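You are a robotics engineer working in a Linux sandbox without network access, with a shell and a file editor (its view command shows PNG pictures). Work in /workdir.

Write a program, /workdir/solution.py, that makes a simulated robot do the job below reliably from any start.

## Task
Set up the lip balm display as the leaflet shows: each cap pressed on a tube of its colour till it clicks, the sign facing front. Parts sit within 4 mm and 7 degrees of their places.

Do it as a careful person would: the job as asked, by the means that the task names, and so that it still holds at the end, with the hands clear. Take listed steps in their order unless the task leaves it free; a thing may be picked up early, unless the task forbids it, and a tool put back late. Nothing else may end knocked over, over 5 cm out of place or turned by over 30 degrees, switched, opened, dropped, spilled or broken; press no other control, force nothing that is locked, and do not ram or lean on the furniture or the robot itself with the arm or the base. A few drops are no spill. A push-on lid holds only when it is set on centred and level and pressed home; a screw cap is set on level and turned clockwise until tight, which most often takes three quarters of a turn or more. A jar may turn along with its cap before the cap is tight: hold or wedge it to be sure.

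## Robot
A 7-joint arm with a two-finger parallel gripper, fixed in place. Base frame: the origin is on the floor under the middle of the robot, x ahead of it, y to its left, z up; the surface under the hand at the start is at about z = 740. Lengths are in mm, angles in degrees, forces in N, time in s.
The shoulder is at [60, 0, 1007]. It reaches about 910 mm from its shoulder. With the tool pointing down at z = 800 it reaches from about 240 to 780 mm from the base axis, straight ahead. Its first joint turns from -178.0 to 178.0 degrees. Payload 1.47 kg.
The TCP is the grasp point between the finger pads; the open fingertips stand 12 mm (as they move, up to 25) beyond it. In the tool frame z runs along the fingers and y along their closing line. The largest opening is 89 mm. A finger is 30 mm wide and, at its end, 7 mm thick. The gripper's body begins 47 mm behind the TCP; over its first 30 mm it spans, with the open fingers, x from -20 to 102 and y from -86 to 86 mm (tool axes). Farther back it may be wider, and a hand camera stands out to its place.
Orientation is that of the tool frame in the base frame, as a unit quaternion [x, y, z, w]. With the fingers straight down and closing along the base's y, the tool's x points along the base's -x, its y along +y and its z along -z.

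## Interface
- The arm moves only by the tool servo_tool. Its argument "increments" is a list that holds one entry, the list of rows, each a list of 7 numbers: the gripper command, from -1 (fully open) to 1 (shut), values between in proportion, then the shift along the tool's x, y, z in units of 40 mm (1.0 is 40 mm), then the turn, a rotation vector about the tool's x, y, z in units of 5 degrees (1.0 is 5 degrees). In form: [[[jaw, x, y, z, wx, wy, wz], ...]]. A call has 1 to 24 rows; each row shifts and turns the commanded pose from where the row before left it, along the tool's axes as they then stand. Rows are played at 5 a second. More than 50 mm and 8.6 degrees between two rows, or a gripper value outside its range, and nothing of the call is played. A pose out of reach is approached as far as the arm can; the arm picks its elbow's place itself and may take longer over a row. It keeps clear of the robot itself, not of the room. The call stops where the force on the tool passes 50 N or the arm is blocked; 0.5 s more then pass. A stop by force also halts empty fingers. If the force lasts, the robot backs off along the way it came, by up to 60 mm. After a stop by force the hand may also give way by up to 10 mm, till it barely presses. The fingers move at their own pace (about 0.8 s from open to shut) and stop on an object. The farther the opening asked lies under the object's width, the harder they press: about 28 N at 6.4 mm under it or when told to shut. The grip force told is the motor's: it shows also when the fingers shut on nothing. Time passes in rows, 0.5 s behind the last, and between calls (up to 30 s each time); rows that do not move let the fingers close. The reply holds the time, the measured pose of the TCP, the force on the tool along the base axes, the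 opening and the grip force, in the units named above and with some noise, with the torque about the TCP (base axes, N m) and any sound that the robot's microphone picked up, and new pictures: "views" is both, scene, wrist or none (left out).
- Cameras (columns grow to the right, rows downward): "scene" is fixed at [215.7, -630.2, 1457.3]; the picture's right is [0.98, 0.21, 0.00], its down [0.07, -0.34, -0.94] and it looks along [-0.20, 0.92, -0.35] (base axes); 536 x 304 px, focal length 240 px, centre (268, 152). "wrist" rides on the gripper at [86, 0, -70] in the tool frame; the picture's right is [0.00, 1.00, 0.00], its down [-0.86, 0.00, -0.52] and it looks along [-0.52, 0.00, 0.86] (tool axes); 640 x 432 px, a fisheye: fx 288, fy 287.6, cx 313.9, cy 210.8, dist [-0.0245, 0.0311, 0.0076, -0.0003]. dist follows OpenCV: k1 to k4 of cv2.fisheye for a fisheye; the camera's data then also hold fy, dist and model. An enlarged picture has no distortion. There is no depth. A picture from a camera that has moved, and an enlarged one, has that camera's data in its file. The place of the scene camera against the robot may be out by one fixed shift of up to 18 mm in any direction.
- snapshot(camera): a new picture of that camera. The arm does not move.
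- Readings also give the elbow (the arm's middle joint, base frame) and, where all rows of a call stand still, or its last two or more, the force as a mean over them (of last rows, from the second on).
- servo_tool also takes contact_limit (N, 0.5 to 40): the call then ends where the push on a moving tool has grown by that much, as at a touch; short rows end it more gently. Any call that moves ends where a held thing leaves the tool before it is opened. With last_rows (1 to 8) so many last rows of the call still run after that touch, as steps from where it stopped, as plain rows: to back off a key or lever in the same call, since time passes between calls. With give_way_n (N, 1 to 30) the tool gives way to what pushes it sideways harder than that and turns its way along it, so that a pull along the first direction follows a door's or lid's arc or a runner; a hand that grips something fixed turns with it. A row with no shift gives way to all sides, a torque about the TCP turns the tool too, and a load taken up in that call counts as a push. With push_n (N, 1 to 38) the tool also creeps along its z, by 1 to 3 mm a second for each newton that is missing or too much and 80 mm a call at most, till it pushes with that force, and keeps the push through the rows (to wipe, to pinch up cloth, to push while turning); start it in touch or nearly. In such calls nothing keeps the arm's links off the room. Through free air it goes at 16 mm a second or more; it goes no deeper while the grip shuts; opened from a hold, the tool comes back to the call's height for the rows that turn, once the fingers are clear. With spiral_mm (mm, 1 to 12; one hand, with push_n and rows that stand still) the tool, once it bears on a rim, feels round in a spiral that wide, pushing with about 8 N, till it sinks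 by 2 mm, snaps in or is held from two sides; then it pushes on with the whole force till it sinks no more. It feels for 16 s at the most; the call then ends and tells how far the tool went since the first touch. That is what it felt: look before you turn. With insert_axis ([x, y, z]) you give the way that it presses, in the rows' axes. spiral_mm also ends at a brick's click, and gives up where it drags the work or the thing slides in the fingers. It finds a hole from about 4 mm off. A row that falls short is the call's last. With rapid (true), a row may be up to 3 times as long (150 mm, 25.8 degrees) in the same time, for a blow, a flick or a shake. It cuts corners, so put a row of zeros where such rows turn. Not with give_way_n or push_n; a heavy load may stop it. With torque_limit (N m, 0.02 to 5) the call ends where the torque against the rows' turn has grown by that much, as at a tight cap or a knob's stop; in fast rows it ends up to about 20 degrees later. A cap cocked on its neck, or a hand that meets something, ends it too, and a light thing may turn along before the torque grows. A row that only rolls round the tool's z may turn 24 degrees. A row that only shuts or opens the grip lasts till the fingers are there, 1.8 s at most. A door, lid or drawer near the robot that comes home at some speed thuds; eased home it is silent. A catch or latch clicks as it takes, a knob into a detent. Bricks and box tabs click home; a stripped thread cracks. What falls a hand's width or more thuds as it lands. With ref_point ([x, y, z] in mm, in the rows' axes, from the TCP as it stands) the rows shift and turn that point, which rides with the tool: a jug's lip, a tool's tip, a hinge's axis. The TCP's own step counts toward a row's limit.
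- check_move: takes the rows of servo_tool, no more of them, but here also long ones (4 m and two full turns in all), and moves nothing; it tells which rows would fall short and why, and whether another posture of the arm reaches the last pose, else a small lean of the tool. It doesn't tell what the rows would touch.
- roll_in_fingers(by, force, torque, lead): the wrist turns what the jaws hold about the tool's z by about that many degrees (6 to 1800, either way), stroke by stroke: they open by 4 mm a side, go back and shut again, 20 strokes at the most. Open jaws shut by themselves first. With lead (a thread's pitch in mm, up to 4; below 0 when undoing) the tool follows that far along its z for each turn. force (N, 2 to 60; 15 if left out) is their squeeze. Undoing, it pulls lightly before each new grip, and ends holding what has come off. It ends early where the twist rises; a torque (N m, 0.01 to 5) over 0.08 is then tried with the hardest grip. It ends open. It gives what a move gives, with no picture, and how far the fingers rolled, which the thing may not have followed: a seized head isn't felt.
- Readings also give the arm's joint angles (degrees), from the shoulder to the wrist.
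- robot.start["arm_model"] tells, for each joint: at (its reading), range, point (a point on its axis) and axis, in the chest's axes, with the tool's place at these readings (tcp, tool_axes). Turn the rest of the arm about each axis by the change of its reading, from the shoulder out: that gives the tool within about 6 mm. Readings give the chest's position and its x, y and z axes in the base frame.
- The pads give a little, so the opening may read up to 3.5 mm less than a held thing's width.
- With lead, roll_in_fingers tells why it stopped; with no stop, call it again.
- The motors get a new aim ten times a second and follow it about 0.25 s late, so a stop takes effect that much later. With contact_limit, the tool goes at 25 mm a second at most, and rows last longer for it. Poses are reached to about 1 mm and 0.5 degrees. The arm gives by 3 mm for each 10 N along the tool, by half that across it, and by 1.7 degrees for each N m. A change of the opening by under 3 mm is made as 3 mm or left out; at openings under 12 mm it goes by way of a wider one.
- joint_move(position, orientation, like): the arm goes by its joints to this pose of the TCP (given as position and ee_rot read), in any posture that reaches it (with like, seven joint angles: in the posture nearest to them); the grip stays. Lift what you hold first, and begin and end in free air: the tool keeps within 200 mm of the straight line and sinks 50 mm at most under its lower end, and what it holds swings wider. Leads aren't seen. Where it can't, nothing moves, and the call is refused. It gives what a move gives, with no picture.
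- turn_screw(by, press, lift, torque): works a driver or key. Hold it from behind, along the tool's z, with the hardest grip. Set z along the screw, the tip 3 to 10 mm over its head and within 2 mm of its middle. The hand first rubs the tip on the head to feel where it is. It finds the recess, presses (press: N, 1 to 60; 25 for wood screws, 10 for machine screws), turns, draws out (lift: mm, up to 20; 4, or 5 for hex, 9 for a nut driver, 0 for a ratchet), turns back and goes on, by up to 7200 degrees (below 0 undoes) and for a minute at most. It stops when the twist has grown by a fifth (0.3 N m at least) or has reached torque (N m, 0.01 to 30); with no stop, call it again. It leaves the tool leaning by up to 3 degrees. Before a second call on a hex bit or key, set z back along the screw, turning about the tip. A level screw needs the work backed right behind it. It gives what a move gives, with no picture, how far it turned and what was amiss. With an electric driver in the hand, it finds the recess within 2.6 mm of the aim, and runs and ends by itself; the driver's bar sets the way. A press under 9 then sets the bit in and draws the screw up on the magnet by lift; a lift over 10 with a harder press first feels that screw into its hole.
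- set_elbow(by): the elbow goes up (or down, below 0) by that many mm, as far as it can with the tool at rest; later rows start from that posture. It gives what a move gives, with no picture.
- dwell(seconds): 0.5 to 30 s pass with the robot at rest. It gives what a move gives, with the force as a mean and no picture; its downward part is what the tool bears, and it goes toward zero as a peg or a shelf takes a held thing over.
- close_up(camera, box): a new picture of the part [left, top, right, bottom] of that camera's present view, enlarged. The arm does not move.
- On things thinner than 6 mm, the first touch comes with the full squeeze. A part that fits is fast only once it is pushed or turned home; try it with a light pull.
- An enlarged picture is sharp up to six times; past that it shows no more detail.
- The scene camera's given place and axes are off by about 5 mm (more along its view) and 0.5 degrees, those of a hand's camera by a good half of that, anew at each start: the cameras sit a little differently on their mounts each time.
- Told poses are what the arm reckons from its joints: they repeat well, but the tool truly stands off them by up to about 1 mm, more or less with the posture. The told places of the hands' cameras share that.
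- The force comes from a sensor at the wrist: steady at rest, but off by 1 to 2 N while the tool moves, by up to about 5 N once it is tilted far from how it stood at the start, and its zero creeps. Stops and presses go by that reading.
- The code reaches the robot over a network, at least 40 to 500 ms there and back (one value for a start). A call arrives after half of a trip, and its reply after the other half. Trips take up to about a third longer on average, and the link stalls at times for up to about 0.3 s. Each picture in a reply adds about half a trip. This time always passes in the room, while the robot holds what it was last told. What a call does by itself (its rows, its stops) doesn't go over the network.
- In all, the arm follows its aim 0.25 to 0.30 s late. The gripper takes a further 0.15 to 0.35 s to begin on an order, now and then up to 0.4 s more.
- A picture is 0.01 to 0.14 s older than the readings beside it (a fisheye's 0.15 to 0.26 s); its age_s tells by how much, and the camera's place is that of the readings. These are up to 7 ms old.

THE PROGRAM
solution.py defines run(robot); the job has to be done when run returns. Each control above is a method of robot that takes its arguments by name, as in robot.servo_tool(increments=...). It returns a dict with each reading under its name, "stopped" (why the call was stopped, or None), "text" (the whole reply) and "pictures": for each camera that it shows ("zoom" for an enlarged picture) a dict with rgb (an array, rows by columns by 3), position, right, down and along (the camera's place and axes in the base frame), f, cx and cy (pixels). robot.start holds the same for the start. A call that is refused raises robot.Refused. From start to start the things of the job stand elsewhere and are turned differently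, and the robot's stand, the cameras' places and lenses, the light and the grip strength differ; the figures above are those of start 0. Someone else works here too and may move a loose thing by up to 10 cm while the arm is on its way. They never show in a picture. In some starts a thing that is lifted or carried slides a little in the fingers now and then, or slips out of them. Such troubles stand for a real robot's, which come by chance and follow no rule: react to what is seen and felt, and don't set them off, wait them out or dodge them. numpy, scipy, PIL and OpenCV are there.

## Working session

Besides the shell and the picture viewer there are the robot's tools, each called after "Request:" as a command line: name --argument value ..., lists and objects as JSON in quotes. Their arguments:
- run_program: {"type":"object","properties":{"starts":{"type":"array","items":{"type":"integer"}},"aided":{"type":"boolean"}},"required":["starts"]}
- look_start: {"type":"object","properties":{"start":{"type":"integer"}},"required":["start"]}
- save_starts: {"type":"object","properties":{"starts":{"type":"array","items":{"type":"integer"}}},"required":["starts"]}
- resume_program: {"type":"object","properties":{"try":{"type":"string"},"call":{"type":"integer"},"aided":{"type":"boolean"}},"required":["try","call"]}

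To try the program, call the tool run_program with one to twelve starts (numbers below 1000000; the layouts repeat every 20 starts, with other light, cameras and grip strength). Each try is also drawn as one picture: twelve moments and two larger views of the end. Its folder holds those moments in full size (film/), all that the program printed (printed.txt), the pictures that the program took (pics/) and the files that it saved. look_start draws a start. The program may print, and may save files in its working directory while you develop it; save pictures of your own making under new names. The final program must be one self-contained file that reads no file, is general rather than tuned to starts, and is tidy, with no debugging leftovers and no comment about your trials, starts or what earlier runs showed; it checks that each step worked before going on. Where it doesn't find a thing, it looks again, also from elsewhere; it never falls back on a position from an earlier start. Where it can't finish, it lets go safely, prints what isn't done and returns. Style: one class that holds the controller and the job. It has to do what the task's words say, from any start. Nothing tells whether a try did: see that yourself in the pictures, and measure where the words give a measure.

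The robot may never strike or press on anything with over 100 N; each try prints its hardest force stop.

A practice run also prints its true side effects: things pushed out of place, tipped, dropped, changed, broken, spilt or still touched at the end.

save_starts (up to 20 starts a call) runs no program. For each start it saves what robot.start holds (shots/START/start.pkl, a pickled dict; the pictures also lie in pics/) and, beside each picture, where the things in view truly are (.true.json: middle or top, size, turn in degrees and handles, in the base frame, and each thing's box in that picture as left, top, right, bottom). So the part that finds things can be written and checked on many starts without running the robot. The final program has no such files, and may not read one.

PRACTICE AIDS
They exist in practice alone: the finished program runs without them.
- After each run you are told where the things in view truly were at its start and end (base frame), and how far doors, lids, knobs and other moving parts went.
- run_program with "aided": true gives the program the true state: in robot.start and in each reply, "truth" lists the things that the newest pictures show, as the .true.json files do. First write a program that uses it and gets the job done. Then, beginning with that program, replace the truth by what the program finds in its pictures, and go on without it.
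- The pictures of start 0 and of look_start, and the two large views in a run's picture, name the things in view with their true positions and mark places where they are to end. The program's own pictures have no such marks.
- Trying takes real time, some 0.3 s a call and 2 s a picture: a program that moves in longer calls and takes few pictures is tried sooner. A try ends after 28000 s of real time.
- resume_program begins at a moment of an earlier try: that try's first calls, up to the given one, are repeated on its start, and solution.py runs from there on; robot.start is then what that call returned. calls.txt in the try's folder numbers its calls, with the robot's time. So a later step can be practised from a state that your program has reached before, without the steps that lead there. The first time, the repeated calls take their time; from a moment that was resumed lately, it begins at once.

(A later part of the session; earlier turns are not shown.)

```bash
cd /workdir && sed -n 1,420p src/50_job.py
```

```text
# ---------------------------------------------------------------- the controller and the job

def new_part(kind, colour=None, place=None, sunk=0):
    """sunk is how much of its foot is hidden in a hole, quality how well it fitted the picture,
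    at_home whether it was found in its holder."""
    return SimpleNamespace(kind=kind, colour=colour, pose=place, sunk=sunk, quality=0.0, at_home=False)


def alike(a, b):
    return (a.kind, a.colour) == (b.kind, b.colour)


def leaflet_steps():
    """The steps in their order; a step's seat is its part's place in the stand's frame."""
    steps = []
    for row, (y, level) in ROWS.items():
        for kind, z in (("tube", level - TUBE_DEPTH), ("cap", level - TUBE_DEPTH + SHOULDER_OF_TUBE)):
            steps += [(f"{colour} {kind} of the {row} row", kind, colour, upright((x, y, z)))
                      for colour, x in COLUMNS.items()]
    foot = SIZE["stand"][2] - POST_DEPTH
    steps += [("left post", "post", None, upright((-POST_X, POST_Y, foot))),
              ("right post", "post", None, upright((POST_X, POST_Y, foot), 180)),
              ("sign", "sign", None, upright((0, POST_Y, foot + SIZE["post"][2] - SLOT_DEPTH)))]
    return [SimpleNamespace(name=name, kind=kind, colour=colour, seat=seat, done=False)
            for name, kind, colour, seat in steps]


class DisplayJob:
    """A step that goes wrong raises RuntimeError, and is tried again after a new look round."""

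    def __init__(self, robot):
        self.robot = robot
        self.steps = leaflet_steps()
        self.stand = new_part("stand")
        self.loose, self.holders = [], {}
        self.held = self.grip = None   # the part in the fingers, and how it was taken
        self.heard = ""
        self.read(robot.start)
        self.aim, self.jaws = self.hand, self.opening
        self.mount, self.white = np.eye(4), None
        self.lens = self.overview()

    # ------------------------------------------------------------ the arm

    def read(self, reply):
        self.hand = pose(reply["position"])
        self.hand[:3, :3] = Rotation.from_quat(reply["ee_rot"]).as_matrix()
        self.opening, self.joints = reply["gripper_width"], reply["joint angles"]
        self.heard += str(reply.get("heard") or "")

    def play(self, aims, **options):
        """Takes the tool through these poses; tells why it was stopped on the way, if it was."""
        for first in range(0, len(aims), 24):
            rows, start = [], self.aim
            for aim in aims[first:first + 24]:
                change, self.aim = inverse(self.aim) @ aim, aim
                rows.append([1 - 2 * min(self.jaws / FULL_OPENING, 1), *change[:3, 3] / 40, *turn_of(change) / 5])
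            reply = self.robot.servo_tool(increments=[np.array(rows).tolist()], **options)
            self.read(reply)
            lag = inverse(self.aim) @ self.hand
            if "on the row's line" in (reply["stopped"] or ""):
                way = unit((self.aim - start)[:3, 3])
                self.aim = shifted(self.aim, way * (way @ (self.hand - self.aim)[:3, 3]))
            elif reply["stopped"] or "push_n" in options:
                self.aim = self.hand
            elif "contact_limit" in options:
                pass
            elif np.linalg.norm(lag[:3, 3]) > 2:
                self.aim = self.hand
            else:
                self.aim = self.aim @ pose(0.3 * lag[:3, 3], 0.3 * turn_of(lag))
            if reply["stopped"]:
                return reply["stopped"]
        return ""

    def path(self, goal, step):
        """Poses from the present aim to goal, turning the way round that the wrist allows."""
        ends = (self.aim, goal)
        rolls = (self.joints[6] + wrap(wrist_roll(self.aim) - self.joints[6]), wrist_roll(goal))
        yaws = [azimuth(end) - roll for end, roll in zip(ends, rolls)]
        start, stop = [np.r_[end[:3, 3], yaw, turn_of(inverse(hand_pose((0, 0, 0), yaw)) @ end)]
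                       for end, yaw in zip(ends, yaws)]
        way = stop - start
        count = int(max(np.linalg.norm(way[:3]) / step, (abs(way[3]) + np.linalg.norm(way[4:])) / 7.5)) + 1
        return [within_reach(hand_pose(at[:3], at[3]) @ pose(turn=at[4:]))
                for at in np.linspace(start, stop, count + 1)[1:]]

    def follow(self, aims):
        """Through free air."""
        stop = self.play(aims + aims[-1:])
        if "left the tool" in stop and not self.held:
            self.move(aims[-1])
        elif stop or np.linalg.norm((self.hand - aims[-1])[:3, 3]) > 10:
            raise RuntimeError(f"a move fell short ({stop or 'out of reach'})")

    def move(self, goal, step=35.0):
        self.follow(self.path(goal, step))

    def feel_to(self, goal, step=2.0, limit=5.0):
        """Slowly, up to a touch; tells if there was one."""
        return self.play(self.path(goal, step), contact_limit=limit)

    def set_jaws(self, opening):
        self.jaws = opening
        self.play([self.aim] * 3)

    def lift_elbow(self):
        self.read(self.robot.set_elbow(by=200))
        self.aim = self.hand

    def bulk(self):
        """Points through the hand and its load, in the tool frame."""
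        if not self.held:
            return hand_points()
        _, low, high = box_of(self.held)
        load = grid(*[np.linspace(a, b, 2 + int((b - a) / 15)) for a, b in zip(low, high)])
        return np.vstack([hand_points(), apply(self.grip.hold, load)])

    def overhead(self, hand):
        """That pose, raised till the hand and its load pass over everything."""
        tops = [corners_of(box)[:, 2].max() for box in self.obstacles()] + [TABLE + SIZE["post"][2] + 5]
        return raised(hand, max(max(tops) + 15 - apply(hand, self.bulk())[:, 2].min(), 0))

    def travel(self, goal):
        """Up, across and down."""
        above, start = self.overhead(goal), self.overhead(self.aim)
        if start[2, 3] > self.aim[2, 3] + 1:
            self.move(start, 25)
        if abs(self.joints[2]) > 25:
            self.lift_elbow()
        self.move(above, 20 if self.held else 35)
        if above[2, 3] > goal[2, 3] + 1:
            self.move(goal, 20)

    def carry(self, goal):
        """Takes the held part to goal gently, and low over what lies on the way."""
        aims, boxes = [self.aim] + self.path(goal, 14), self.obstacles()
        needs = [max(TABLE + 32 - points[:, 2].min(), 0, *[headroom(points, box, 12) for box in boxes])
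                 for points in (apply(aim, self.bulk()) for aim in aims)]
        lifts = [max(need - 12 * max(abs(i - j) - 1, 0) for j, need in enumerate(needs)) for i in range(len(aims))]
        self.move(raised(self.aim, lifts[0]), 12)
        self.follow([raised(aim, lift) for aim, lift in zip(aims[1:], lifts[1:])])
        if lifts[-1] > 1:
            self.move(goal, 8)

    def parts(self):
        return self.loose + [self.seated(step) for step in self.steps if step.done]

    def obstacles(self, but=None):
        """The boxes of all that stands on the table, but for the parts at that pose."""
        boxes = [box_of(part) for part in self.parts() if but is None or gap(part.pose, but) > 8]
        boxes += [(place, low + 1.5, high - (1.5, 1.5, 0)) for place, low, high in map(box_of, self.holders.values())]
        if self.stand.pose is not None:
            place, low, high = box_of(self.stand)
            boxes += [(place, low, (high[0], high[1], ROWS["front"][1])), (place, (low[0], STEP_Y, 0), high)]
        return boxes

    # ------------------------------------------------------------ the camera

    def overview(self):
        picture = self.robot.snapshot(camera="wrist")["pictures"]["wrist"]
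        white = table_colour(picture["rgb"]) if self.white is None else self.white
        return make_view(picture, self.mount, white, self.hand, self.opening)

    def close_up(self, points, margin):
        """An enlarged picture of these points, with a margin (mm) round them."""
        points = np.atleast_2d(points)
        camera = self.hand @ inverse(self.lens.hand) @ self.lens.told @ self.mount
        pixels = project(self.lens, points, camera)
        pads = self.lens.focal[0] * np.arctan(margin / np.linalg.norm(points - camera[:3, 3], axis=1))[:, None]
        low, high = (pixels - pads).min(0), (pixels + pads).max(0)
        size = np.array(self.lens.image.shape[1::-1])
        half = min(max((high - low).max() / 2, 45), 200)
        middle = np.clip((low + high) / 2, half, size - half)
        box = np.r_[middle - half, middle + half].astype(int).tolist()
        picture = self.robot.close_up(camera="wrist", box=box)["pictures"]["zoom"]
        parts = self.parts()
        if self.held:
            parts.append(new_part(self.held.kind, place=self.hand @ self.grip.hold))
        return make_view(picture, self.mount, self.white, self.hand, self.opening, parts)

    def viewpoint(self, point, yaw, distance, pitch):
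        """The hand's pose that has the point in the middle of the picture."""
        hand = hand_pose((0, 0, 0), yaw, pitch)
        eye = hand @ inverse(self.lens.hand) @ self.lens.told
        return shifted(hand, point - apply(eye, (0, 0, distance)))

    def look_from(self, point, *sides):
        """Takes the camera to where it looks down at the point from about one of these headings."""
        hands = [(abs(turn) / 20, self.overhead(self.viewpoint(point, side + turn + back, 250, pitch)))
                 for side in sides for turn in span(40, 20) for back, pitch in ((0, 0), (180, 60))]
        self.travel(min(hands, key=lambda choice: choice[0] + strain(choice[1], []))[1])

    def stations(self, middle):
        """Goes to one viewpoint after another round that azimuth, with an overview from each."""
        self.jaws = 0 if self.held else OPEN
        for turn, radius, pitch in ((0, 330, 30), (22, 300, 14), (-22, 330, 30), (-15, 300, 14), (20, 380, 40),
                                    (50, 330, 28), (-50, 330, 28)):
            self.travel(hand_pose(SHOULDER + radius * along(middle + turn) + 73 * UP, middle + turn, pitch))
            yield self.overview()

    # ------------------------------------------------------------ finding things

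    def unwind(self):
        """Turns the camera outward, with the elbow up."""
        self.jaws = OPEN
        self.move(raised(self.aim, max(1090 - self.aim[2, 3], 0)))
        self.move(hand_pose(SHOULDER + 380 * along(azimuth(self.aim)) + 73 * UP, azimuth(self.aim)))
        self.lift_elbow()

    def find_stand(self):
        for view in self.stations(azimuth(self.hand if self.stand.pose is None else self.stand.pose)):
            if self.white is None:
                self.white = table_colour(view.rgb)
            for spot in blobs(view, "brown", 60, 220):
                places = [upright((*spot[:2], TABLE), yaw) for yaw in range(0, 360, 6)]
                place, quality = locate(view, self.stand, places, grid(span(48, 4), span(48, 4), [0]), 4,
                                        (10, 10, 0.01, 0.01, 0.01, 5))
                if quality > 0.7:
                    self.stand.pose = upright((*place[:2, 3], TABLE), heading(place[:3, 0]))
                    return
        raise RuntimeError("the stand is not in sight")

    def calibrate_camera(self):
        middle, views = self.stand.pose[:3, 3] + 20 * UP, []
        for roll, distance, pitch in ((-120, 270, 0), (-40, 230, 0), (40, 250, 25), (120, 230, 0)):
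            self.travel(self.viewpoint(middle, azimuth(self.stand.pose) - roll, distance, pitch))
            views.append(self.close_up(middle, 115))
        result = calibrate(views, self.stand)
        if result is None:
            raise RuntimeError("the views of the stand don't agree")
        self.mount, self.stand.pose = result

    def seated(self, step):
        return new_part(step.kind, step.colour, self.stand.pose @ step.seat, SINKS[step.kind] * (step.kind != "cap"))

    def missing(self, sort):
        """Whether fewer such parts are known than are still needed."""
        return sum(alike(part, sort) for part in self.loose) < sum(alike(step, sort) and not step.done for step in self.steps)

    def recognise(self, view, sort, spot, radius, step, others, yaws=None, fallen=False):
        """The part of that sort which fits best within radius of the spot, clear of the others. It may
        rest in its holder or on any ground that shows there; the spot is taken to be 25 mm over that."""
        kind, eye = sort.kind, view.camera[:3, 3]
        tilts = [laid(kind)] if fallen else [pose(turn=(lean, 0, 0)) for lean in ((-4, 4) if kind == "sign" else (0,))]
        if yaws is None and kind == "sign":
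            yaws = heading(spot - eye) - 90 + span(76, 4)
        elif yaws is None:
            yaws = range(0, 360, 12) if fallen or kind == "post" else [0]
        grounds = GROUNDS if fallen else [RESTS[kind]] + GROUNDS[:{"sign": 0, "post": 1}.get(kind)]
        best, merit = new_part(kind, sort.colour), 0
        for colour, level, sunk in dict.fromkeys(grounds):
            middle = eye + (spot - eye) * (TABLE + level + 25 - eye[2]) / (spot[2] - eye[2])
            shifts = grid(span(radius, step), span(radius, step), [0]) + (*middle[:2], 0)
            for other in others:
                shifts = shifts[distance(shifts + middle_of(other)[2] * UP, box_of(other)) > 5]
            if not len(shifts) or ground_share(view, colour, middle - (25 - sunk) * UP, 15, radius + 8) < 0.06:
                continue
            part, lean = new_part(kind, sort.colour, sunk=sunk), 1.5 if kind == "sign" else 0.01
            places = [upright((0, 0, TABLE + level), yaw) @ tilt for yaw in yaws for tilt in tilts]
            part.pose, part.quality = locate(view, part, places, shifts, step, (4, 4, 0.01, lean, lean, 6))
            share = ground_share(view, colour, ground_under(part) + sunk * UP, 14)
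            part.at_home = (colour, level, sunk) == RESTS[kind] and not fallen
            if part.quality + 0.3 * share + 0.05 * part.at_home > merit:
                best, merit = part, part.quality + 0.3 * share + 0.05 * part.at_home
            if merit > 1.05:
                break
        return best

    def finds(self, overview, views, sort, fallen, anywhere):
        """What might be parts of that sort at the overview's patches of its colour, on the stand and by
        other parts only if anywhere; views gathers the close-ups taken for it."""
        shade, least, most, radius = PATCHES[sort.kind]
        near = [part.pose for part in self.loose if part.kind == "sign" and sort.kind == "post"] + [self.stand.pose]
        tall = [box for box in self.obstacles() if box[2][2] > 25 and sort.colour and not anywhere]
        found = []
        for spot in sorted(blobs(overview, shade or sort.colour, least, most), key=lambda spot: gap(pose(spot), near[0])):
            if gap(pose(spot), self.stand.pose) > KIT_RADIUS or any(distance(spot, box) < 8 for box in tall):
                continue
            for _ in range(3):
                if not self.missing(sort):
                    return
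                rim = ring(spot, radius + 15, 8)[0]
                if not any(inside(view, rim).all() for view in views):
                    views.append(self.close_up(spot, 115))
                view = next((view for view in views if inside(view, rim).all()), views[-1])
                part = self.recognise(view, sort, spot, radius, 2.5, self.parts() + found, fallen=fallen)
                if part.quality < 0.5:
                    break
                found.append(part)
                yield part

    def take_stock(self):
        """Finds the loose parts, from one viewpoint after another till none is missing. A part that is
        astray or fits poorly counts once it has shown at the same place from two viewpoints."""
        self.loose, hunches, holders = [], [], {}
        sorts = [new_part(kind, colour) for kind in ("tube", "cap") for colour in COLUMNS] + [new_part("sign"), new_part("post")]
        for count, overview in enumerate(self.stations(azimuth(self.stand.pose))):
            views, earlier = [], list(hunches)
            for fallen, sort in [(False, sort) for sort in sorts] + [(True, sort) for sort in sorts if count and sort.kind != "sign"]:
                for part in self.finds(overview, views, sort, fallen, count > 0):
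                    twins = [other for other in earlier if alike(other, part) and lying(other) == fallen
                             and np.linalg.norm(middle_of(other) - middle_of(part)) < 3 + SIZE[part.kind][2] / 15]
                    if part.quality > 0.82 and part.at_home or any(part.quality + twin.quality > 1.3 for twin in twins):
                        self.loose.append(max(twins + [part], key=lambda part: part.quality))
                    else:
                        hunches.append(part)
            for part in self.loose:
                if part.at_home and part.kind in HOLDERS:
                    self.find_holder(overview, part, holders)
            self.holders.update(holders)
            if not any(self.missing(sort) for sort in sorts):
                break

    def find_holder(self, view, part, holders):
        """Adds the part's holder to holders, unless it is there already."""
        holder = new_part(HOLDERS[part.kind], RESTS[part.kind][0])
        if holder.kind not in holders:
            places = [upright((*part.pose[:2, 3], TABLE), yaw) for yaw in range(0, 180, 5)]
            holder.pose, quality = locate(view, holder, places, grid(span(68, 4), span(68, 4), [0]), 4,
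                                          (10, 10, 0.01, 0.01, 0.01, 5))
            if quality > 0.5:
                holders[holder.kind] = holder

    def sight(self, part, radius):
        """Looks at a loose part again and puts its pose right; gives the picture."""
        view = self.close_up(corners_of(box_of(part)), radius + 8)
        if lying(part):
            yaws = heading(part.pose[:3, 2]) + grid((0, 180) if part.kind == "tube" else (0,), span(radius, 6)).sum(1)
        else:
            yaws = heading(part.pose[:3, 0]) + {"post": grid(range(0, 360, 90), span(6, 6)).sum(1),
                                                "sign": span(radius / 3, 2)}.get(part.kind, np.zeros(1))
        others = [other for other in self.parts() if other is not part]
        found = self.recognise(view, part, ground_under(part) + 25 * UP, radius, 1.5, others, yaws, lying(part))
        if found.quality < 0.6:
            raise RuntimeError(f"the {part.kind} is not where it was")
        part.pose, part.sunk = found.pose, found.sunk
        if part.kind == "cap" and standing(part) and hollowness(view, part, 1) > 0.35:
            part.pose = end_for_end(part)
        return view

    # ------------------------------------------------------------ handling

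    def easiest(self, places, grip):
        """(strain, place) of the place where a part, held so, is easiest to set."""
        return min(((strain(place @ inverse(grip.hold), self.obstacles(place), grip.opening), place) for place in places),
                   key=lambda choice: choice[0], default=(np.inf, None))

    def choose_grip(self, part, places):
        """The easiest grip that takes the part and can set it at one of places(hold), or None."""
        boxes, least, best = self.obstacles(part.pose), np.inf, None
        options = [(grip.cost + strain(grip.hand, boxes, grip.opening), grip) for grip in grips(part)]
        for cost, grip in sorted(options, key=lambda option: option[0]):
            if cost >= least or best and TURNS[part.kind] < 90 and not lying(part):
                break
            cost += self.easiest(places(grip.hold), grip)[0]
            if cost < least:
                least, best = cost, grip
        return best

    def pick(self, part, *choices):
        """Takes the part for the first of the choices (see choose_grip) that it can be gripped for, looking
        at it on the way and again just before the fingers go round it. Gives that choice's places, or None
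        if the part turns out to stand the other way up."""
        def plan():
            return next(((grip, places) for places in choices if (grip := self.choose_grip(part, places))), (None, None))
        self.jaws, was_standing, is_sign = OPEN, standing(part), part.kind == "sign"
        grip, places = plan()
        if grip is None or is_sign:
            self.look_from(middle_of(part), *(heading(part.pose[:3, 1]) + np.array([0, 180])))
        else:
            self.travel(self.overhead(grip.hand))
        self.sight(part, 24)
        if standing(part) != was_standing:
            return None
        grip, places = plan()
        if grip is None:
            raise RuntimeError(f"the {part.kind} can't be gripped where it is")
        self.jaws = grip.opening
        if np.linalg.norm(turn_of(inverse(grip.hand) @ self.aim)) > 20 or gap(grip.hand, self.aim) > 30:
            self.travel(self.overhead(grip.hand))
        self.move(raised(grip.hand, corners_of(box_of(part))[:, 2].max() + 16 - lowest(grip.hand)), 20)
        self.sight(part, 3 if is_sign else 10)
        self.grip = min(grips(part), key=lambda other: np.linalg.norm((other.hand - grip.hand) * (100, 100, 100, 1)))
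        if self.easiest(places(self.grip.hold), self.grip)[0] == np.inf:
            raise RuntimeError(f"the {part.kind} needs another grip")
        self.take(part)
        return places(self.grip.hold)

    def take(self, part):
        """Lowers the fingers round the part, shuts them and lifts it."""
        hand = self.grip.hand
        self.move(raised(hand, self.aim[2, 3] - hand[2, 3] - 8), 10)
        if self.feel_to(hand, 4 if standing(part) else 2):
            if self.hand[2, 3] > hand[2, 3] + 3:
                raise RuntimeError(f"the fingers met something on the way to the {part.kind}")
            self.move(raised(self.aim, 1.5))
        self.set_jaws(0)
        self.held, self.loose = part, [other for other in self.loose if other is not part]
        self.grip.hold = pose((inverse(self.hand) @ hand)[:3, 3] * (1, 0, 1)) @ self.grip.hold
        self.check_hold()
        lift, part.sunk = part.sunk + 8, 0
        self.move(raised(self.aim, lift), 5)

    def release(self):
        """Opens the fingers and draws them up clear of the part."""
        part, self.held = self.held, None
        self.set_jaws(self.grip.opening)
        top = corners_of(box_of(part, self.hand @ self.grip.hold))[:, 2].max()
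        self.move(raised(self.aim, top + 16 - lowest(self.hand)), 8)

    def holding(self):
        return self.held is not None and abs(self.opening - self.grip.width) < min(3, self.grip.width / 2)

    def check_hold(self):
        if not self.holding():
            raise RuntimeError(f"the {self.held.kind} is not in the fingers")
```

```bash
cd /workdir && sed -n 420,700p src/50_job.py; cat build.sh build_drop.sh; cat dev/drop.py dev/hooks.py
```

```text
    def measure_hold(self, view):
        """Finds how the part sits in the fingers: much as it was taken, or slid down."""
        self.check_hold()
        place = view.hand @ self.grip.hold
        frame = upright(apply(view.hand, (0, 0, GRIPS[self.held.kind][1])), hand_yaw(view.hand))
        for drops, play in ((np.arange(0, 12, 0.7), 1.0), (np.zeros(1), 0.1)):
            shifts = grid(span(6, 0.5), span(1.4, 0.7), -drops) @ frame[:3, :3].T
            found, quality = locate(view, self.held, [place], shifts, 0.7, (1, 0.5, play, 0.3, 0.3, 0.4), frame, 1)
            if found[2, 3] < place[2, 3] - 2:
                break
        self.grip.hold = inverse(view.hand) @ found
        return quality

    def measure_stand(self, view):
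        place, quality = locate(view, self.stand, [self.stand.pose], grid(span(4, 1), span(4, 1), [0]), 1,
                                (2, 2, 0.01, 0.01, 0.01, 0.3), count=1)
        if quality < 0.4:
            raise RuntimeError("the stand is not where it was")
        self.stand.pose = place

    def measure_seated(self, view, step):
        """The pose of the step's part in the stand, or None if it isn't there."""
        part = self.seated(step)
        place, quality = locate(view, part, [part.pose], grid(span(3, 1), span(3, 1), [0]), 1,
                                (2, 2, 0.01, 0.5, 0.5, 2), count=2)
        return place if quality > (0.75 if part.colour else 0.55) else None

    def aim_at(self, step, seat):
        """Looks at the held part and its seat in one picture; gives the hand's pose that seats it."""
        part = self.held
        rim = seat[:3, 3] + SINKS[part.kind] * UP
        view = self.close_up(np.vstack([corners_of(box_of(part, self.hand @ self.grip.hold)), ring(rim, 25, 8)[0]]), 8)
        self.measure_hold(view)
        if part.kind == "cap":
            tube = self.measure_seated(view, self.steps[self.steps.index(step) - len(COLUMNS)])
            if tube is None:
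                raise RuntimeError("the tube is not in its hole")
            target = apply(tube, (0, 0, SIZE["tube"][2] - 3))
        else:
            self.measure_stand(view)
            target = (self.stand.pose @ step.seat)[:3, 3]
        return shifted(seat, (target - seat[:3, 3]) * (1, 1, 0)) @ inverse(self.grip.hold)

    def find_hole(self, goal, depth):
        """Tries the held part at goal, then at points round it, till it sinks in; tells if it did."""
        self.move(raised(goal, depth + 4), 8)
        for offset in np.vstack([np.zeros(3), ring((0, 0, 0), 0.8, 6)[0], ring((0, 0, 0), 1.6, 10)[0], ring((0, 0, 0), 2.4, 12)[0]]):
            aim = shifted(goal, offset)
            if offset.any():
                self.move(raised(aim, self.hand[2, 3] + 2.5 - aim[2, 3]))
            self.feel_to(raised(aim, -3))
            if self.hand[2, 3] - goal[2, 3] < depth / 2:
                return True
            self.check_hold()
        return False

    def set_in(self, step):
        """Sets the held part into its seat and lets go of it; tells if it was felt to be home."""
        depth = SINKS[step.kind]
        seat = self.easiest(all_turns(step.kind, self.seated(step).pose), self.grip)[1]
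        goal = seat @ inverse(self.grip.hold)
        aside = -22 * self.stand.pose[:3, 1] * (step.kind == "sign")   # so that no post shows behind it
        self.carry(shifted(goal, (depth + 20) * UP + aside))
        for _ in range(2):
            goal = self.aim_at(step, seat)
            if self.find_hole(goal, depth):
                home = abs(self.hand[2, 3] - goal[2, 3]) < 2.5
                self.release()
                return home
            self.move(raised(self.aim, goal[2, 3] + depth + 20 - self.aim[2, 3]), 8)
            self.move(shifted(self.aim, aside))
        raise RuntimeError(f"the {step.kind} won't go in")

    def press_home(self, step, place):
        """Presses the part down with the shut fingertips, a cap till it clicks, and checks its height."""
        top = apply(place, (0, 0, SIZE[step.kind][2]))
        touch = hand_pose(top + FINGERTIP * UP, hand_yaw(self.hand))
        self.move(raised(touch, 16))
        self.set_jaws(0)
        for force in (20, 26, 32) if step.kind == "cap" else (8,):
            self.move(raised(touch, 5 if step.kind == "cap" else 14), 5)
            self.feel_to(raised(touch, -GIVE * force - 3), 1, force)
            if "snap" in self.heard:
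                break
        height = self.hand[2, 3] - touch[2, 3]
        self.move(raised(touch, 20), 8)
        self.set_jaws(OPEN)
        if height > 3.5:
            raise RuntimeError(f"the {step.kind} stands {height:.0f} mm too high")

    def inspect(self, step):
        """The part's pose in its seat, seen from above, or None if it isn't there."""
        return self.measure_seated(self.close_up(corners_of(box_of(self.seated(step))), 15), step)

    def free_spots(self):
        """Some spots of bare table by the stand, those with the most room round them."""
        middle, views = self.stand.pose[:3, 3], []
        for roll in (-80, 80):
            self.travel(self.viewpoint(middle - 60 * along(azimuth(self.stand.pose)), azimuth(self.stand.pose) - roll, 380, 10))
            views.append(self.overview())
        spots = grid(span(260, 15), span(260, 15), [0]) + middle
        room = np.min([distance(spots, box) for box in self.obstacles()], 0)
        chosen = []
        for spot in spots[np.argsort(np.linalg.norm(spots - middle, axis=1) / 4 - np.minimum(room, 80))]:
            if (300 < gap(pose(spot), pose(SHOULDER)) < gap(self.stand.pose, pose(SHOULDER)) + 60
                    and all(np.linalg.norm(spot - other) > 55 for other in chosen)
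                    and max(ground_share(view, "table", spot, 20, 30, 40) for view in views) > 0.92):
                chosen.append(spot)
        return chosen[:8]

    def room_at(self, spots, part, posing):
        """places(hold) for leaving the part at one of the spots, with the hand short of what is behind the stand."""
        outward, boxes = along(azimuth(self.stand.pose)), self.obstacles(part.pose)

        def fits(place, hold):
            line = apply(place, grid([0], [0], np.linspace(0, SIZE[part.kind][2], 8)))
            behind = (apply(place @ inverse(hold), hand_points()) - self.stand.pose[:3, 3]) @ outward
            return behind.max() < 130 and min(distance(line, box).min() for box in boxes) > 25
        return lambda hold: [place for spot in spots for place in posing(part, hold, spot) if fits(place, hold)]

    def set_down(self, places):
        """Lowers the held part at the easiest of these places till it rests, and lets go."""
        cost, place = self.easiest(places, self.grip)
        if cost == np.inf:
            raise RuntimeError(f"there is no room to set the {self.held.kind} down")
        goal = place @ inverse(self.grip.hold)
        self.travel(self.overhead(goal))
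        self.check_hold()
        if not self.feel_to(raised(goal, 6), 5):
            self.feel_to(raised(goal, -4), 1, 3)
        if self.hand[2, 3] > goal[2, 3] + 15:
            raise RuntimeError("something is in the way")
        self.release()
        return place

    def look_at_ends(self, part):
        """Finds which way round a cap or a post lies."""
        hollows = []
        for end in (0, 1):
            self.look_from(apply(part.pose, (0, 0, end * SIZE[part.kind][2])), heading(part.pose[:3, 2]) + 180 * (1 - end))
            hollows.append(hollowness(self.sight(part, 18), part, end))
        if np.argmax(hollows) != (part.kind == "post"):
            part.pose = end_for_end(part)

    def stand_up(self, part):
        """Moves a part that lies or stands on its head to bare table, as far upright as one grip allows."""
        spots = self.free_spots()
        if lying(part) and part.kind != "tube":
            self.look_at_ends(part)
        places = self.pick(part, self.room_at(spots, part, righted_places), self.room_at(spots, part, moved_places))
        if places:
            part.pose = self.set_down(places)
            spot = (*middle_of(part)[:2], TABLE)
            if standing(part):
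                part.pose = upright(spot, heading(part.pose[:3, 0]))
            elif lying(part):
                part.pose = upright(spot, heading(part.pose[:3, 2])) @ laid(part.kind)
            self.loose.append(part)

    def fetch(self, step):
        """Takes a part for the step, a stray one first."""
        parts = [part for part in self.loose if alike(part, step)]
        if not parts:
            raise RuntimeError(f"no {step.kind} is in sight")
        part = min(parts, key=lambda part: (part.at_home, gap(part.pose, pose(SHOULDER))))
        for _ in range(5):
            if not standing(part):
                self.stand_up(part)
            elif self.pick(part, lambda hold: all_turns(step.kind, self.seated(step).pose)):
                return
        raise RuntimeError(f"the {step.kind} won't stand up")

    def look_at_seat(self, step):
        """Goes over the step's seat and tells whether its part is there."""
        point = middle_of(self.seated(step)) + SIZE[step.kind][2] / 2 * UP
        yaws = heading(self.stand.pose[:3, 0]) + np.array([-90, -60, -120, -30, -150])
        hands = [hand_pose(point + 60 * UP, yaw) for yaw in yaws]
        self.travel(self.overhead(next(hand for hand in hands if abs(wrist_roll(hand)) < WRIST_ROLL)))
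        return self.inspect(step) is not None

    def put_down(self):
        """Leaves the held part on bare table, or the sign where it came from."""
        part = self.held
        if part.kind == "sign":
            self.set_down([upright(part.pose[:3, 3], heading(part.pose[:3, 0]))])
        else:
            self.set_down(self.room_at(self.free_spots(), part, moved_places)(self.grip.hold))

    # ------------------------------------------------------------ the job

    def get_clear(self):
        """Rises over everything, with open fingers unless they hold a part."""
        if not self.holding():
            self.held = None
            self.set_jaws(self.grip.opening if self.grip else OPEN)
        self.move(self.overhead(self.aim), 10)

    def prepare(self, attempt):
        if not attempt:
            self.unwind()
        self.find_stand()
        self.calibrate_camera()
        self.take_stock()

    def do_step(self, step, attempt):
        """On a later attempt it first finds out how things stand; every second time, a part that is
        still held is put down and taken anew."""
        home = False
        if attempt:
            self.find_stand()
        else:
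            self.heard = ""
        if self.held and attempt % 2 == 0:
            self.put_down()
        if self.held or not (attempt and self.look_at_seat(step)):
            if attempt and not self.held:
                self.take_stock()
            if not self.held:
                self.fetch(step)
            home = self.set_in(step)
        place = self.inspect(step)
        if place is None:
            raise RuntimeError(f"the {step.kind} is not in its place")
        if "snap" not in self.heard if step.kind == "cap" else not home:
            self.press_home(step, place)
        if step.kind == "cap" and "snap" not in self.heard:
            if attempt < 2:
                raise RuntimeError("the cap did not click")
            print(f"{step.name}: it is down as far as it goes, but no click was heard")
        step.done = True

    def persist(self, name, action, *arguments):
        """Tries the action again after each setback; tells whether it came to its end."""
        for attempt in range(ATTEMPTS):
            try:
                if attempt:
                    self.get_clear()
                action(*arguments, attempt)
                return True
            except (RuntimeError, self.robot.Refused) as setback:
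                print(f"{name}: {setback}")
                self.aim = self.hand if isinstance(setback, self.robot.Refused) else self.aim
        return False

    def withdraw(self, attempt):
        if self.held:
            self.put_down()
        self.travel(raised(self.overhead(self.aim), 40))

    def run(self):
        if self.persist("looking round", self.prepare):
            for step in self.steps:
                if not self.persist(step.name, self.do_step, step):
                    break
        self.persist("withdrawing", self.withdraw)
        undone = [step.name for step in self.steps if not step.done]
        print("Not done: " + ", ".join(undone) if undone else "The display is set up.")


def run(robot):
    DisplayJob(robot).run()
#!/bin/bash
cd /workdir
cat src/*.py > solution.py
if [ "$1" != final ]; then cat dev/hooks.py >> solution.py; fi
python -c "import solution" && rm -rf __pycache__ && wc -l solution.py
#!/bin/bash
# usage: build_drop.sh "[steps]" "[drop at]" "[tilts]"
cd /workdir; ./build.sh; cat dev/drop.py >> solution.py; echo "DROP_STEPS, DROP_AT, DROP_TILTS, DROP_LIFT = $1, $2, $3, ${4:-15}" >> solution.py


# ================================================================ practice: simulated drops
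import zlib
def _scenario(self):
    rng = np.random.default_rng(zlib.crc32(self.robot.start["pictures"]["wrist"]["rgb"].tobytes()))
    if not self.persist("looking round", self.prepare): return
    order = DROP_STEPS
    pending = set(DROP_AT)
    _carry, _follow, _do = DisplayJob.carry, DisplayJob.follow, DisplayJob.set_in
    def set_in(self, step):
        _S.drop = self.steps.index(step) in pending; pending.discard(self.steps.index(step)); _S.follows = 0
        return _do(self, step)
    def follow(self, aims):
        if getattr(_S, "drop", False):
            _S.follows += 1
            if _S.follows == 2:
                _S.drop = False; k = int(rng.uniform(0.1, 0.9) * len(aims)); tilt = rng.choice(DROP_TILTS)
                if tilt:
                    self.play(aims[:k + 1]); self.move(raised(self.aim, DROP_LIFT) @ pose(turn=(0, tilt, 0))); self.jaws = 40; self.play([self.aim] * 4)
                else:
                    self.play(aims[:max(k - 2, 1)]); self.jaws = 40; self.play(aims[max(k - 2, 1):k + 4] or [self.aim])
                log("DROPPED", self.held.kind, desc(self.hand @ self.grip.hold)); self.jaws = OPEN
                raise RuntimeError("dropped on purpose")
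        return _follow(self, aims)
    DisplayJob.set_in, DisplayJob.follow = set_in, follow
    for i in order:
        step = self.steps[i]
        if not self.persist(step.name, self.do_step, step): print("FAILED", step.name); break
    self.persist("withdrawing", self.withdraw)
DisplayJob.run = _scenario


# ================================================================ development hooks
import pickle, time as _time
np.set_printoptions(precision=2, suppress=True, linewidth=200)
_LOG = open("log.txt", "w"); _S = SimpleNamespace(n=0, job=None, truth=[], t=0, depth=0, view=None)
def log(*a): print(f"[{_S.t:6.1f}]" + "  " * _S.depth, *a, file=_LOG, flush=True)
def desc(P): return "none" if P is None else f"{P[:3,3].round(1)} yaw {heading(P[:3,0]):.1f} lean {lean_of(P):.1f}"
class _Robot:
    def __init__(s, r): s.r = r; s.start = r.start; s.Refused = r.Refused; s.calls = 0
    def __getattr__(s, name):
        def call(**k):
            o = getattr(s.r, name)(**k); s.calls += 1; _S.last = o; _S.t = o.get("time_s", _S.t)
            if o.get("truth"): _S.truth = o["truth"]
            opts = {a: b for a, b in k.items() if a not in ("increments", "insert_axis")}
            if name == "servo_tool" and (o["stopped"] or opts or o.get("heard")):
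                log("call", s.calls, opts, "p", o["position"], "F", o["wrist_force"], "w", o["gripper_width"], "q7", o["joint angles"][6], "|", (o["stopped"] or "").replace("the force on the tool changed by as much as was asked","touch").replace("stopped in ","").split("; the commanded")[0][:260], "|", o.get("heard") or "")
            return o
        return call
_make_view = make_view
def make_view(*a):
    v = _make_view(*a); _S.n += 1; v.n = _S.n; v.truth = _S.truth
    d = {k: x for k, x in vars(v).items() if k not in ("image", "cache", "rgb")}
    d["png"] = cv2.imencode(".jpg", v.rgb[..., ::-1], [cv2.IMWRITE_JPEG_QUALITY, 96])[1]; d["white"] = a[2]
    pickle.dump(d, open(f"v{v.n:03d}.pkl", "wb")); return v
_FITS = []
_NAMES = {"tube": "lip balm", "cap": "balm cap", "post": "sign post", "sign": "display sign", "stand": "display stand", "block": "pouring block", "board": "cap board", "rack": "sign holder"}
def _note(tag, view, part, P, q):
    c = apply(P, (0, 0, SIZE[part.kind][2] / 2)); T = [t for t in view.truth if _NAMES[part.kind] in t["name"]]; e = ""
    if T and q > 0.3:
        t = min(T, key=lambda t: np.linalg.norm(c - t["centre"])); e = f"err {(c - t['centre']).round(1)} tilt {t['tilt']} yaw {t['yaw']}"
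    if tag != "loc" or part is not getattr(_S.job, "held", None) and (q > 0.5 or _S.depth > 1): log(tag, f"v{view.n}", part.kind, part.colour or "", desc(P), f"q {q:.2f}", e)
    _FITS.append((tag, view.n, part.kind, part.colour, part.sunk, P, q)); pickle.dump(_FITS, open("fits.pkl", "wb"))
_locate = locate
def locate(view, part, *a, **k):
    P, q = _locate(view, part, *a, **k); _note("loc", view, part, P, q); return P, q
def _trace(name):
    f = getattr(DisplayJob, name)
    def g(self, *a, **k):
        log(">", name, *[getattr(x, "name", None) or getattr(x, "kind", "") for x in a], "call", self.robot.calls); _S.depth += 1; _S.job = self
        try: return f(self, *a, **k)
        except RuntimeError as e: log("!!", e); raise
        finally: _S.depth -= 1
    setattr(DisplayJob, name, g)
for _n in ("find_stand calibrate_camera take_stock do_step pick set_in press_home inspect release find_hole stand_up look_at_ends free_spots lift_elbow put_down get_clear withdraw").split():
    if hasattr(DisplayJob, _n): _trace(_n)
_mh = DisplayJob.measure_hold
def measure_hold(self, view, *a, **k):
    before = self.grip.hold; q = _mh(self, view, *a, **k); _note("hold", view, self.held, view.hand @ self.grip.hold, q or 0)
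    log("   hold", before[:3, 3], "->", self.grip.hold[:3, 3], "turn", turn_of(self.grip.hold @ inverse(before))); return q
DisplayJob.measure_hold = measure_hold
_cc = DisplayJob.calibrate_camera
def calibrate_camera(self):
    _cc(self); log("mount", self.mount[:3, 3], turn_of(self.mount), desc(self.stand.pose))
DisplayJob.calibrate_camera = calibrate_camera
_run = run
def run(robot):
    t = _time.process_time()
    try: _run(_Robot(robot))
    finally: log("end cpu", round(_time.process_time() - t))

_ho = hollowness
def hollowness(view, part, end):
    h = _ho(view, part, end); log("hollowness", f"v{view.n}", end, round(float(h), 2)); return h
_cg = DisplayJob.choose_grip
def choose_grip(self, part, places):
    g = _cg(self, part, places); h = g and g.hand
    if not part.at_home or not standing(part): log("grip", "none" if g is None else f"{h[:3,3].round(0)} roll {wrist_roll(h):.0f} pitch {180-lean_of(h):.0f}*{np.sign(h[2,0]):.0f} open {g.opening} cost {g.cost} strain {strain(h, self.obstacles(part.pose), g.opening):.1f}")
    if g is None: pickle.dump((vars(part), [vars(p) for p in self.parts()], self.obstacles(part.pose)), open("nogrip.pkl", "wb"))
    return g
DisplayJob.choose_grip = choose_grip
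_sd = DisplayJob.set_down
def set_down(self, places):
    c, p = self.easiest(places, self.grip)
    if p is not None:
        h = p @ inverse(self.grip.hold); log("set_down", len(places), f"strain {c:.1f}", desc(p), f"roll {wrist_roll(h):.0f} pitch {180-lean_of(h):.0f}*{np.sign(h[2,0]):.0f}")
    return _sd(self, places)
DisplayJob.set_down = set_down

_mv = DisplayJob.follow
def follow(self, aims):
    start, goal = self.aim, aims[-1]
    try: return _mv(self, aims)
    except RuntimeError:
        log("move from", desc(start), "to", desc(goal), "at", desc(self.hand), "over", round(overreach(self.hand)), _S.last["joint angles"], _S.last["elbow"], _S.last["text"][:400].replace("\n", " ")); raise
DisplayJob.follow = follow
```

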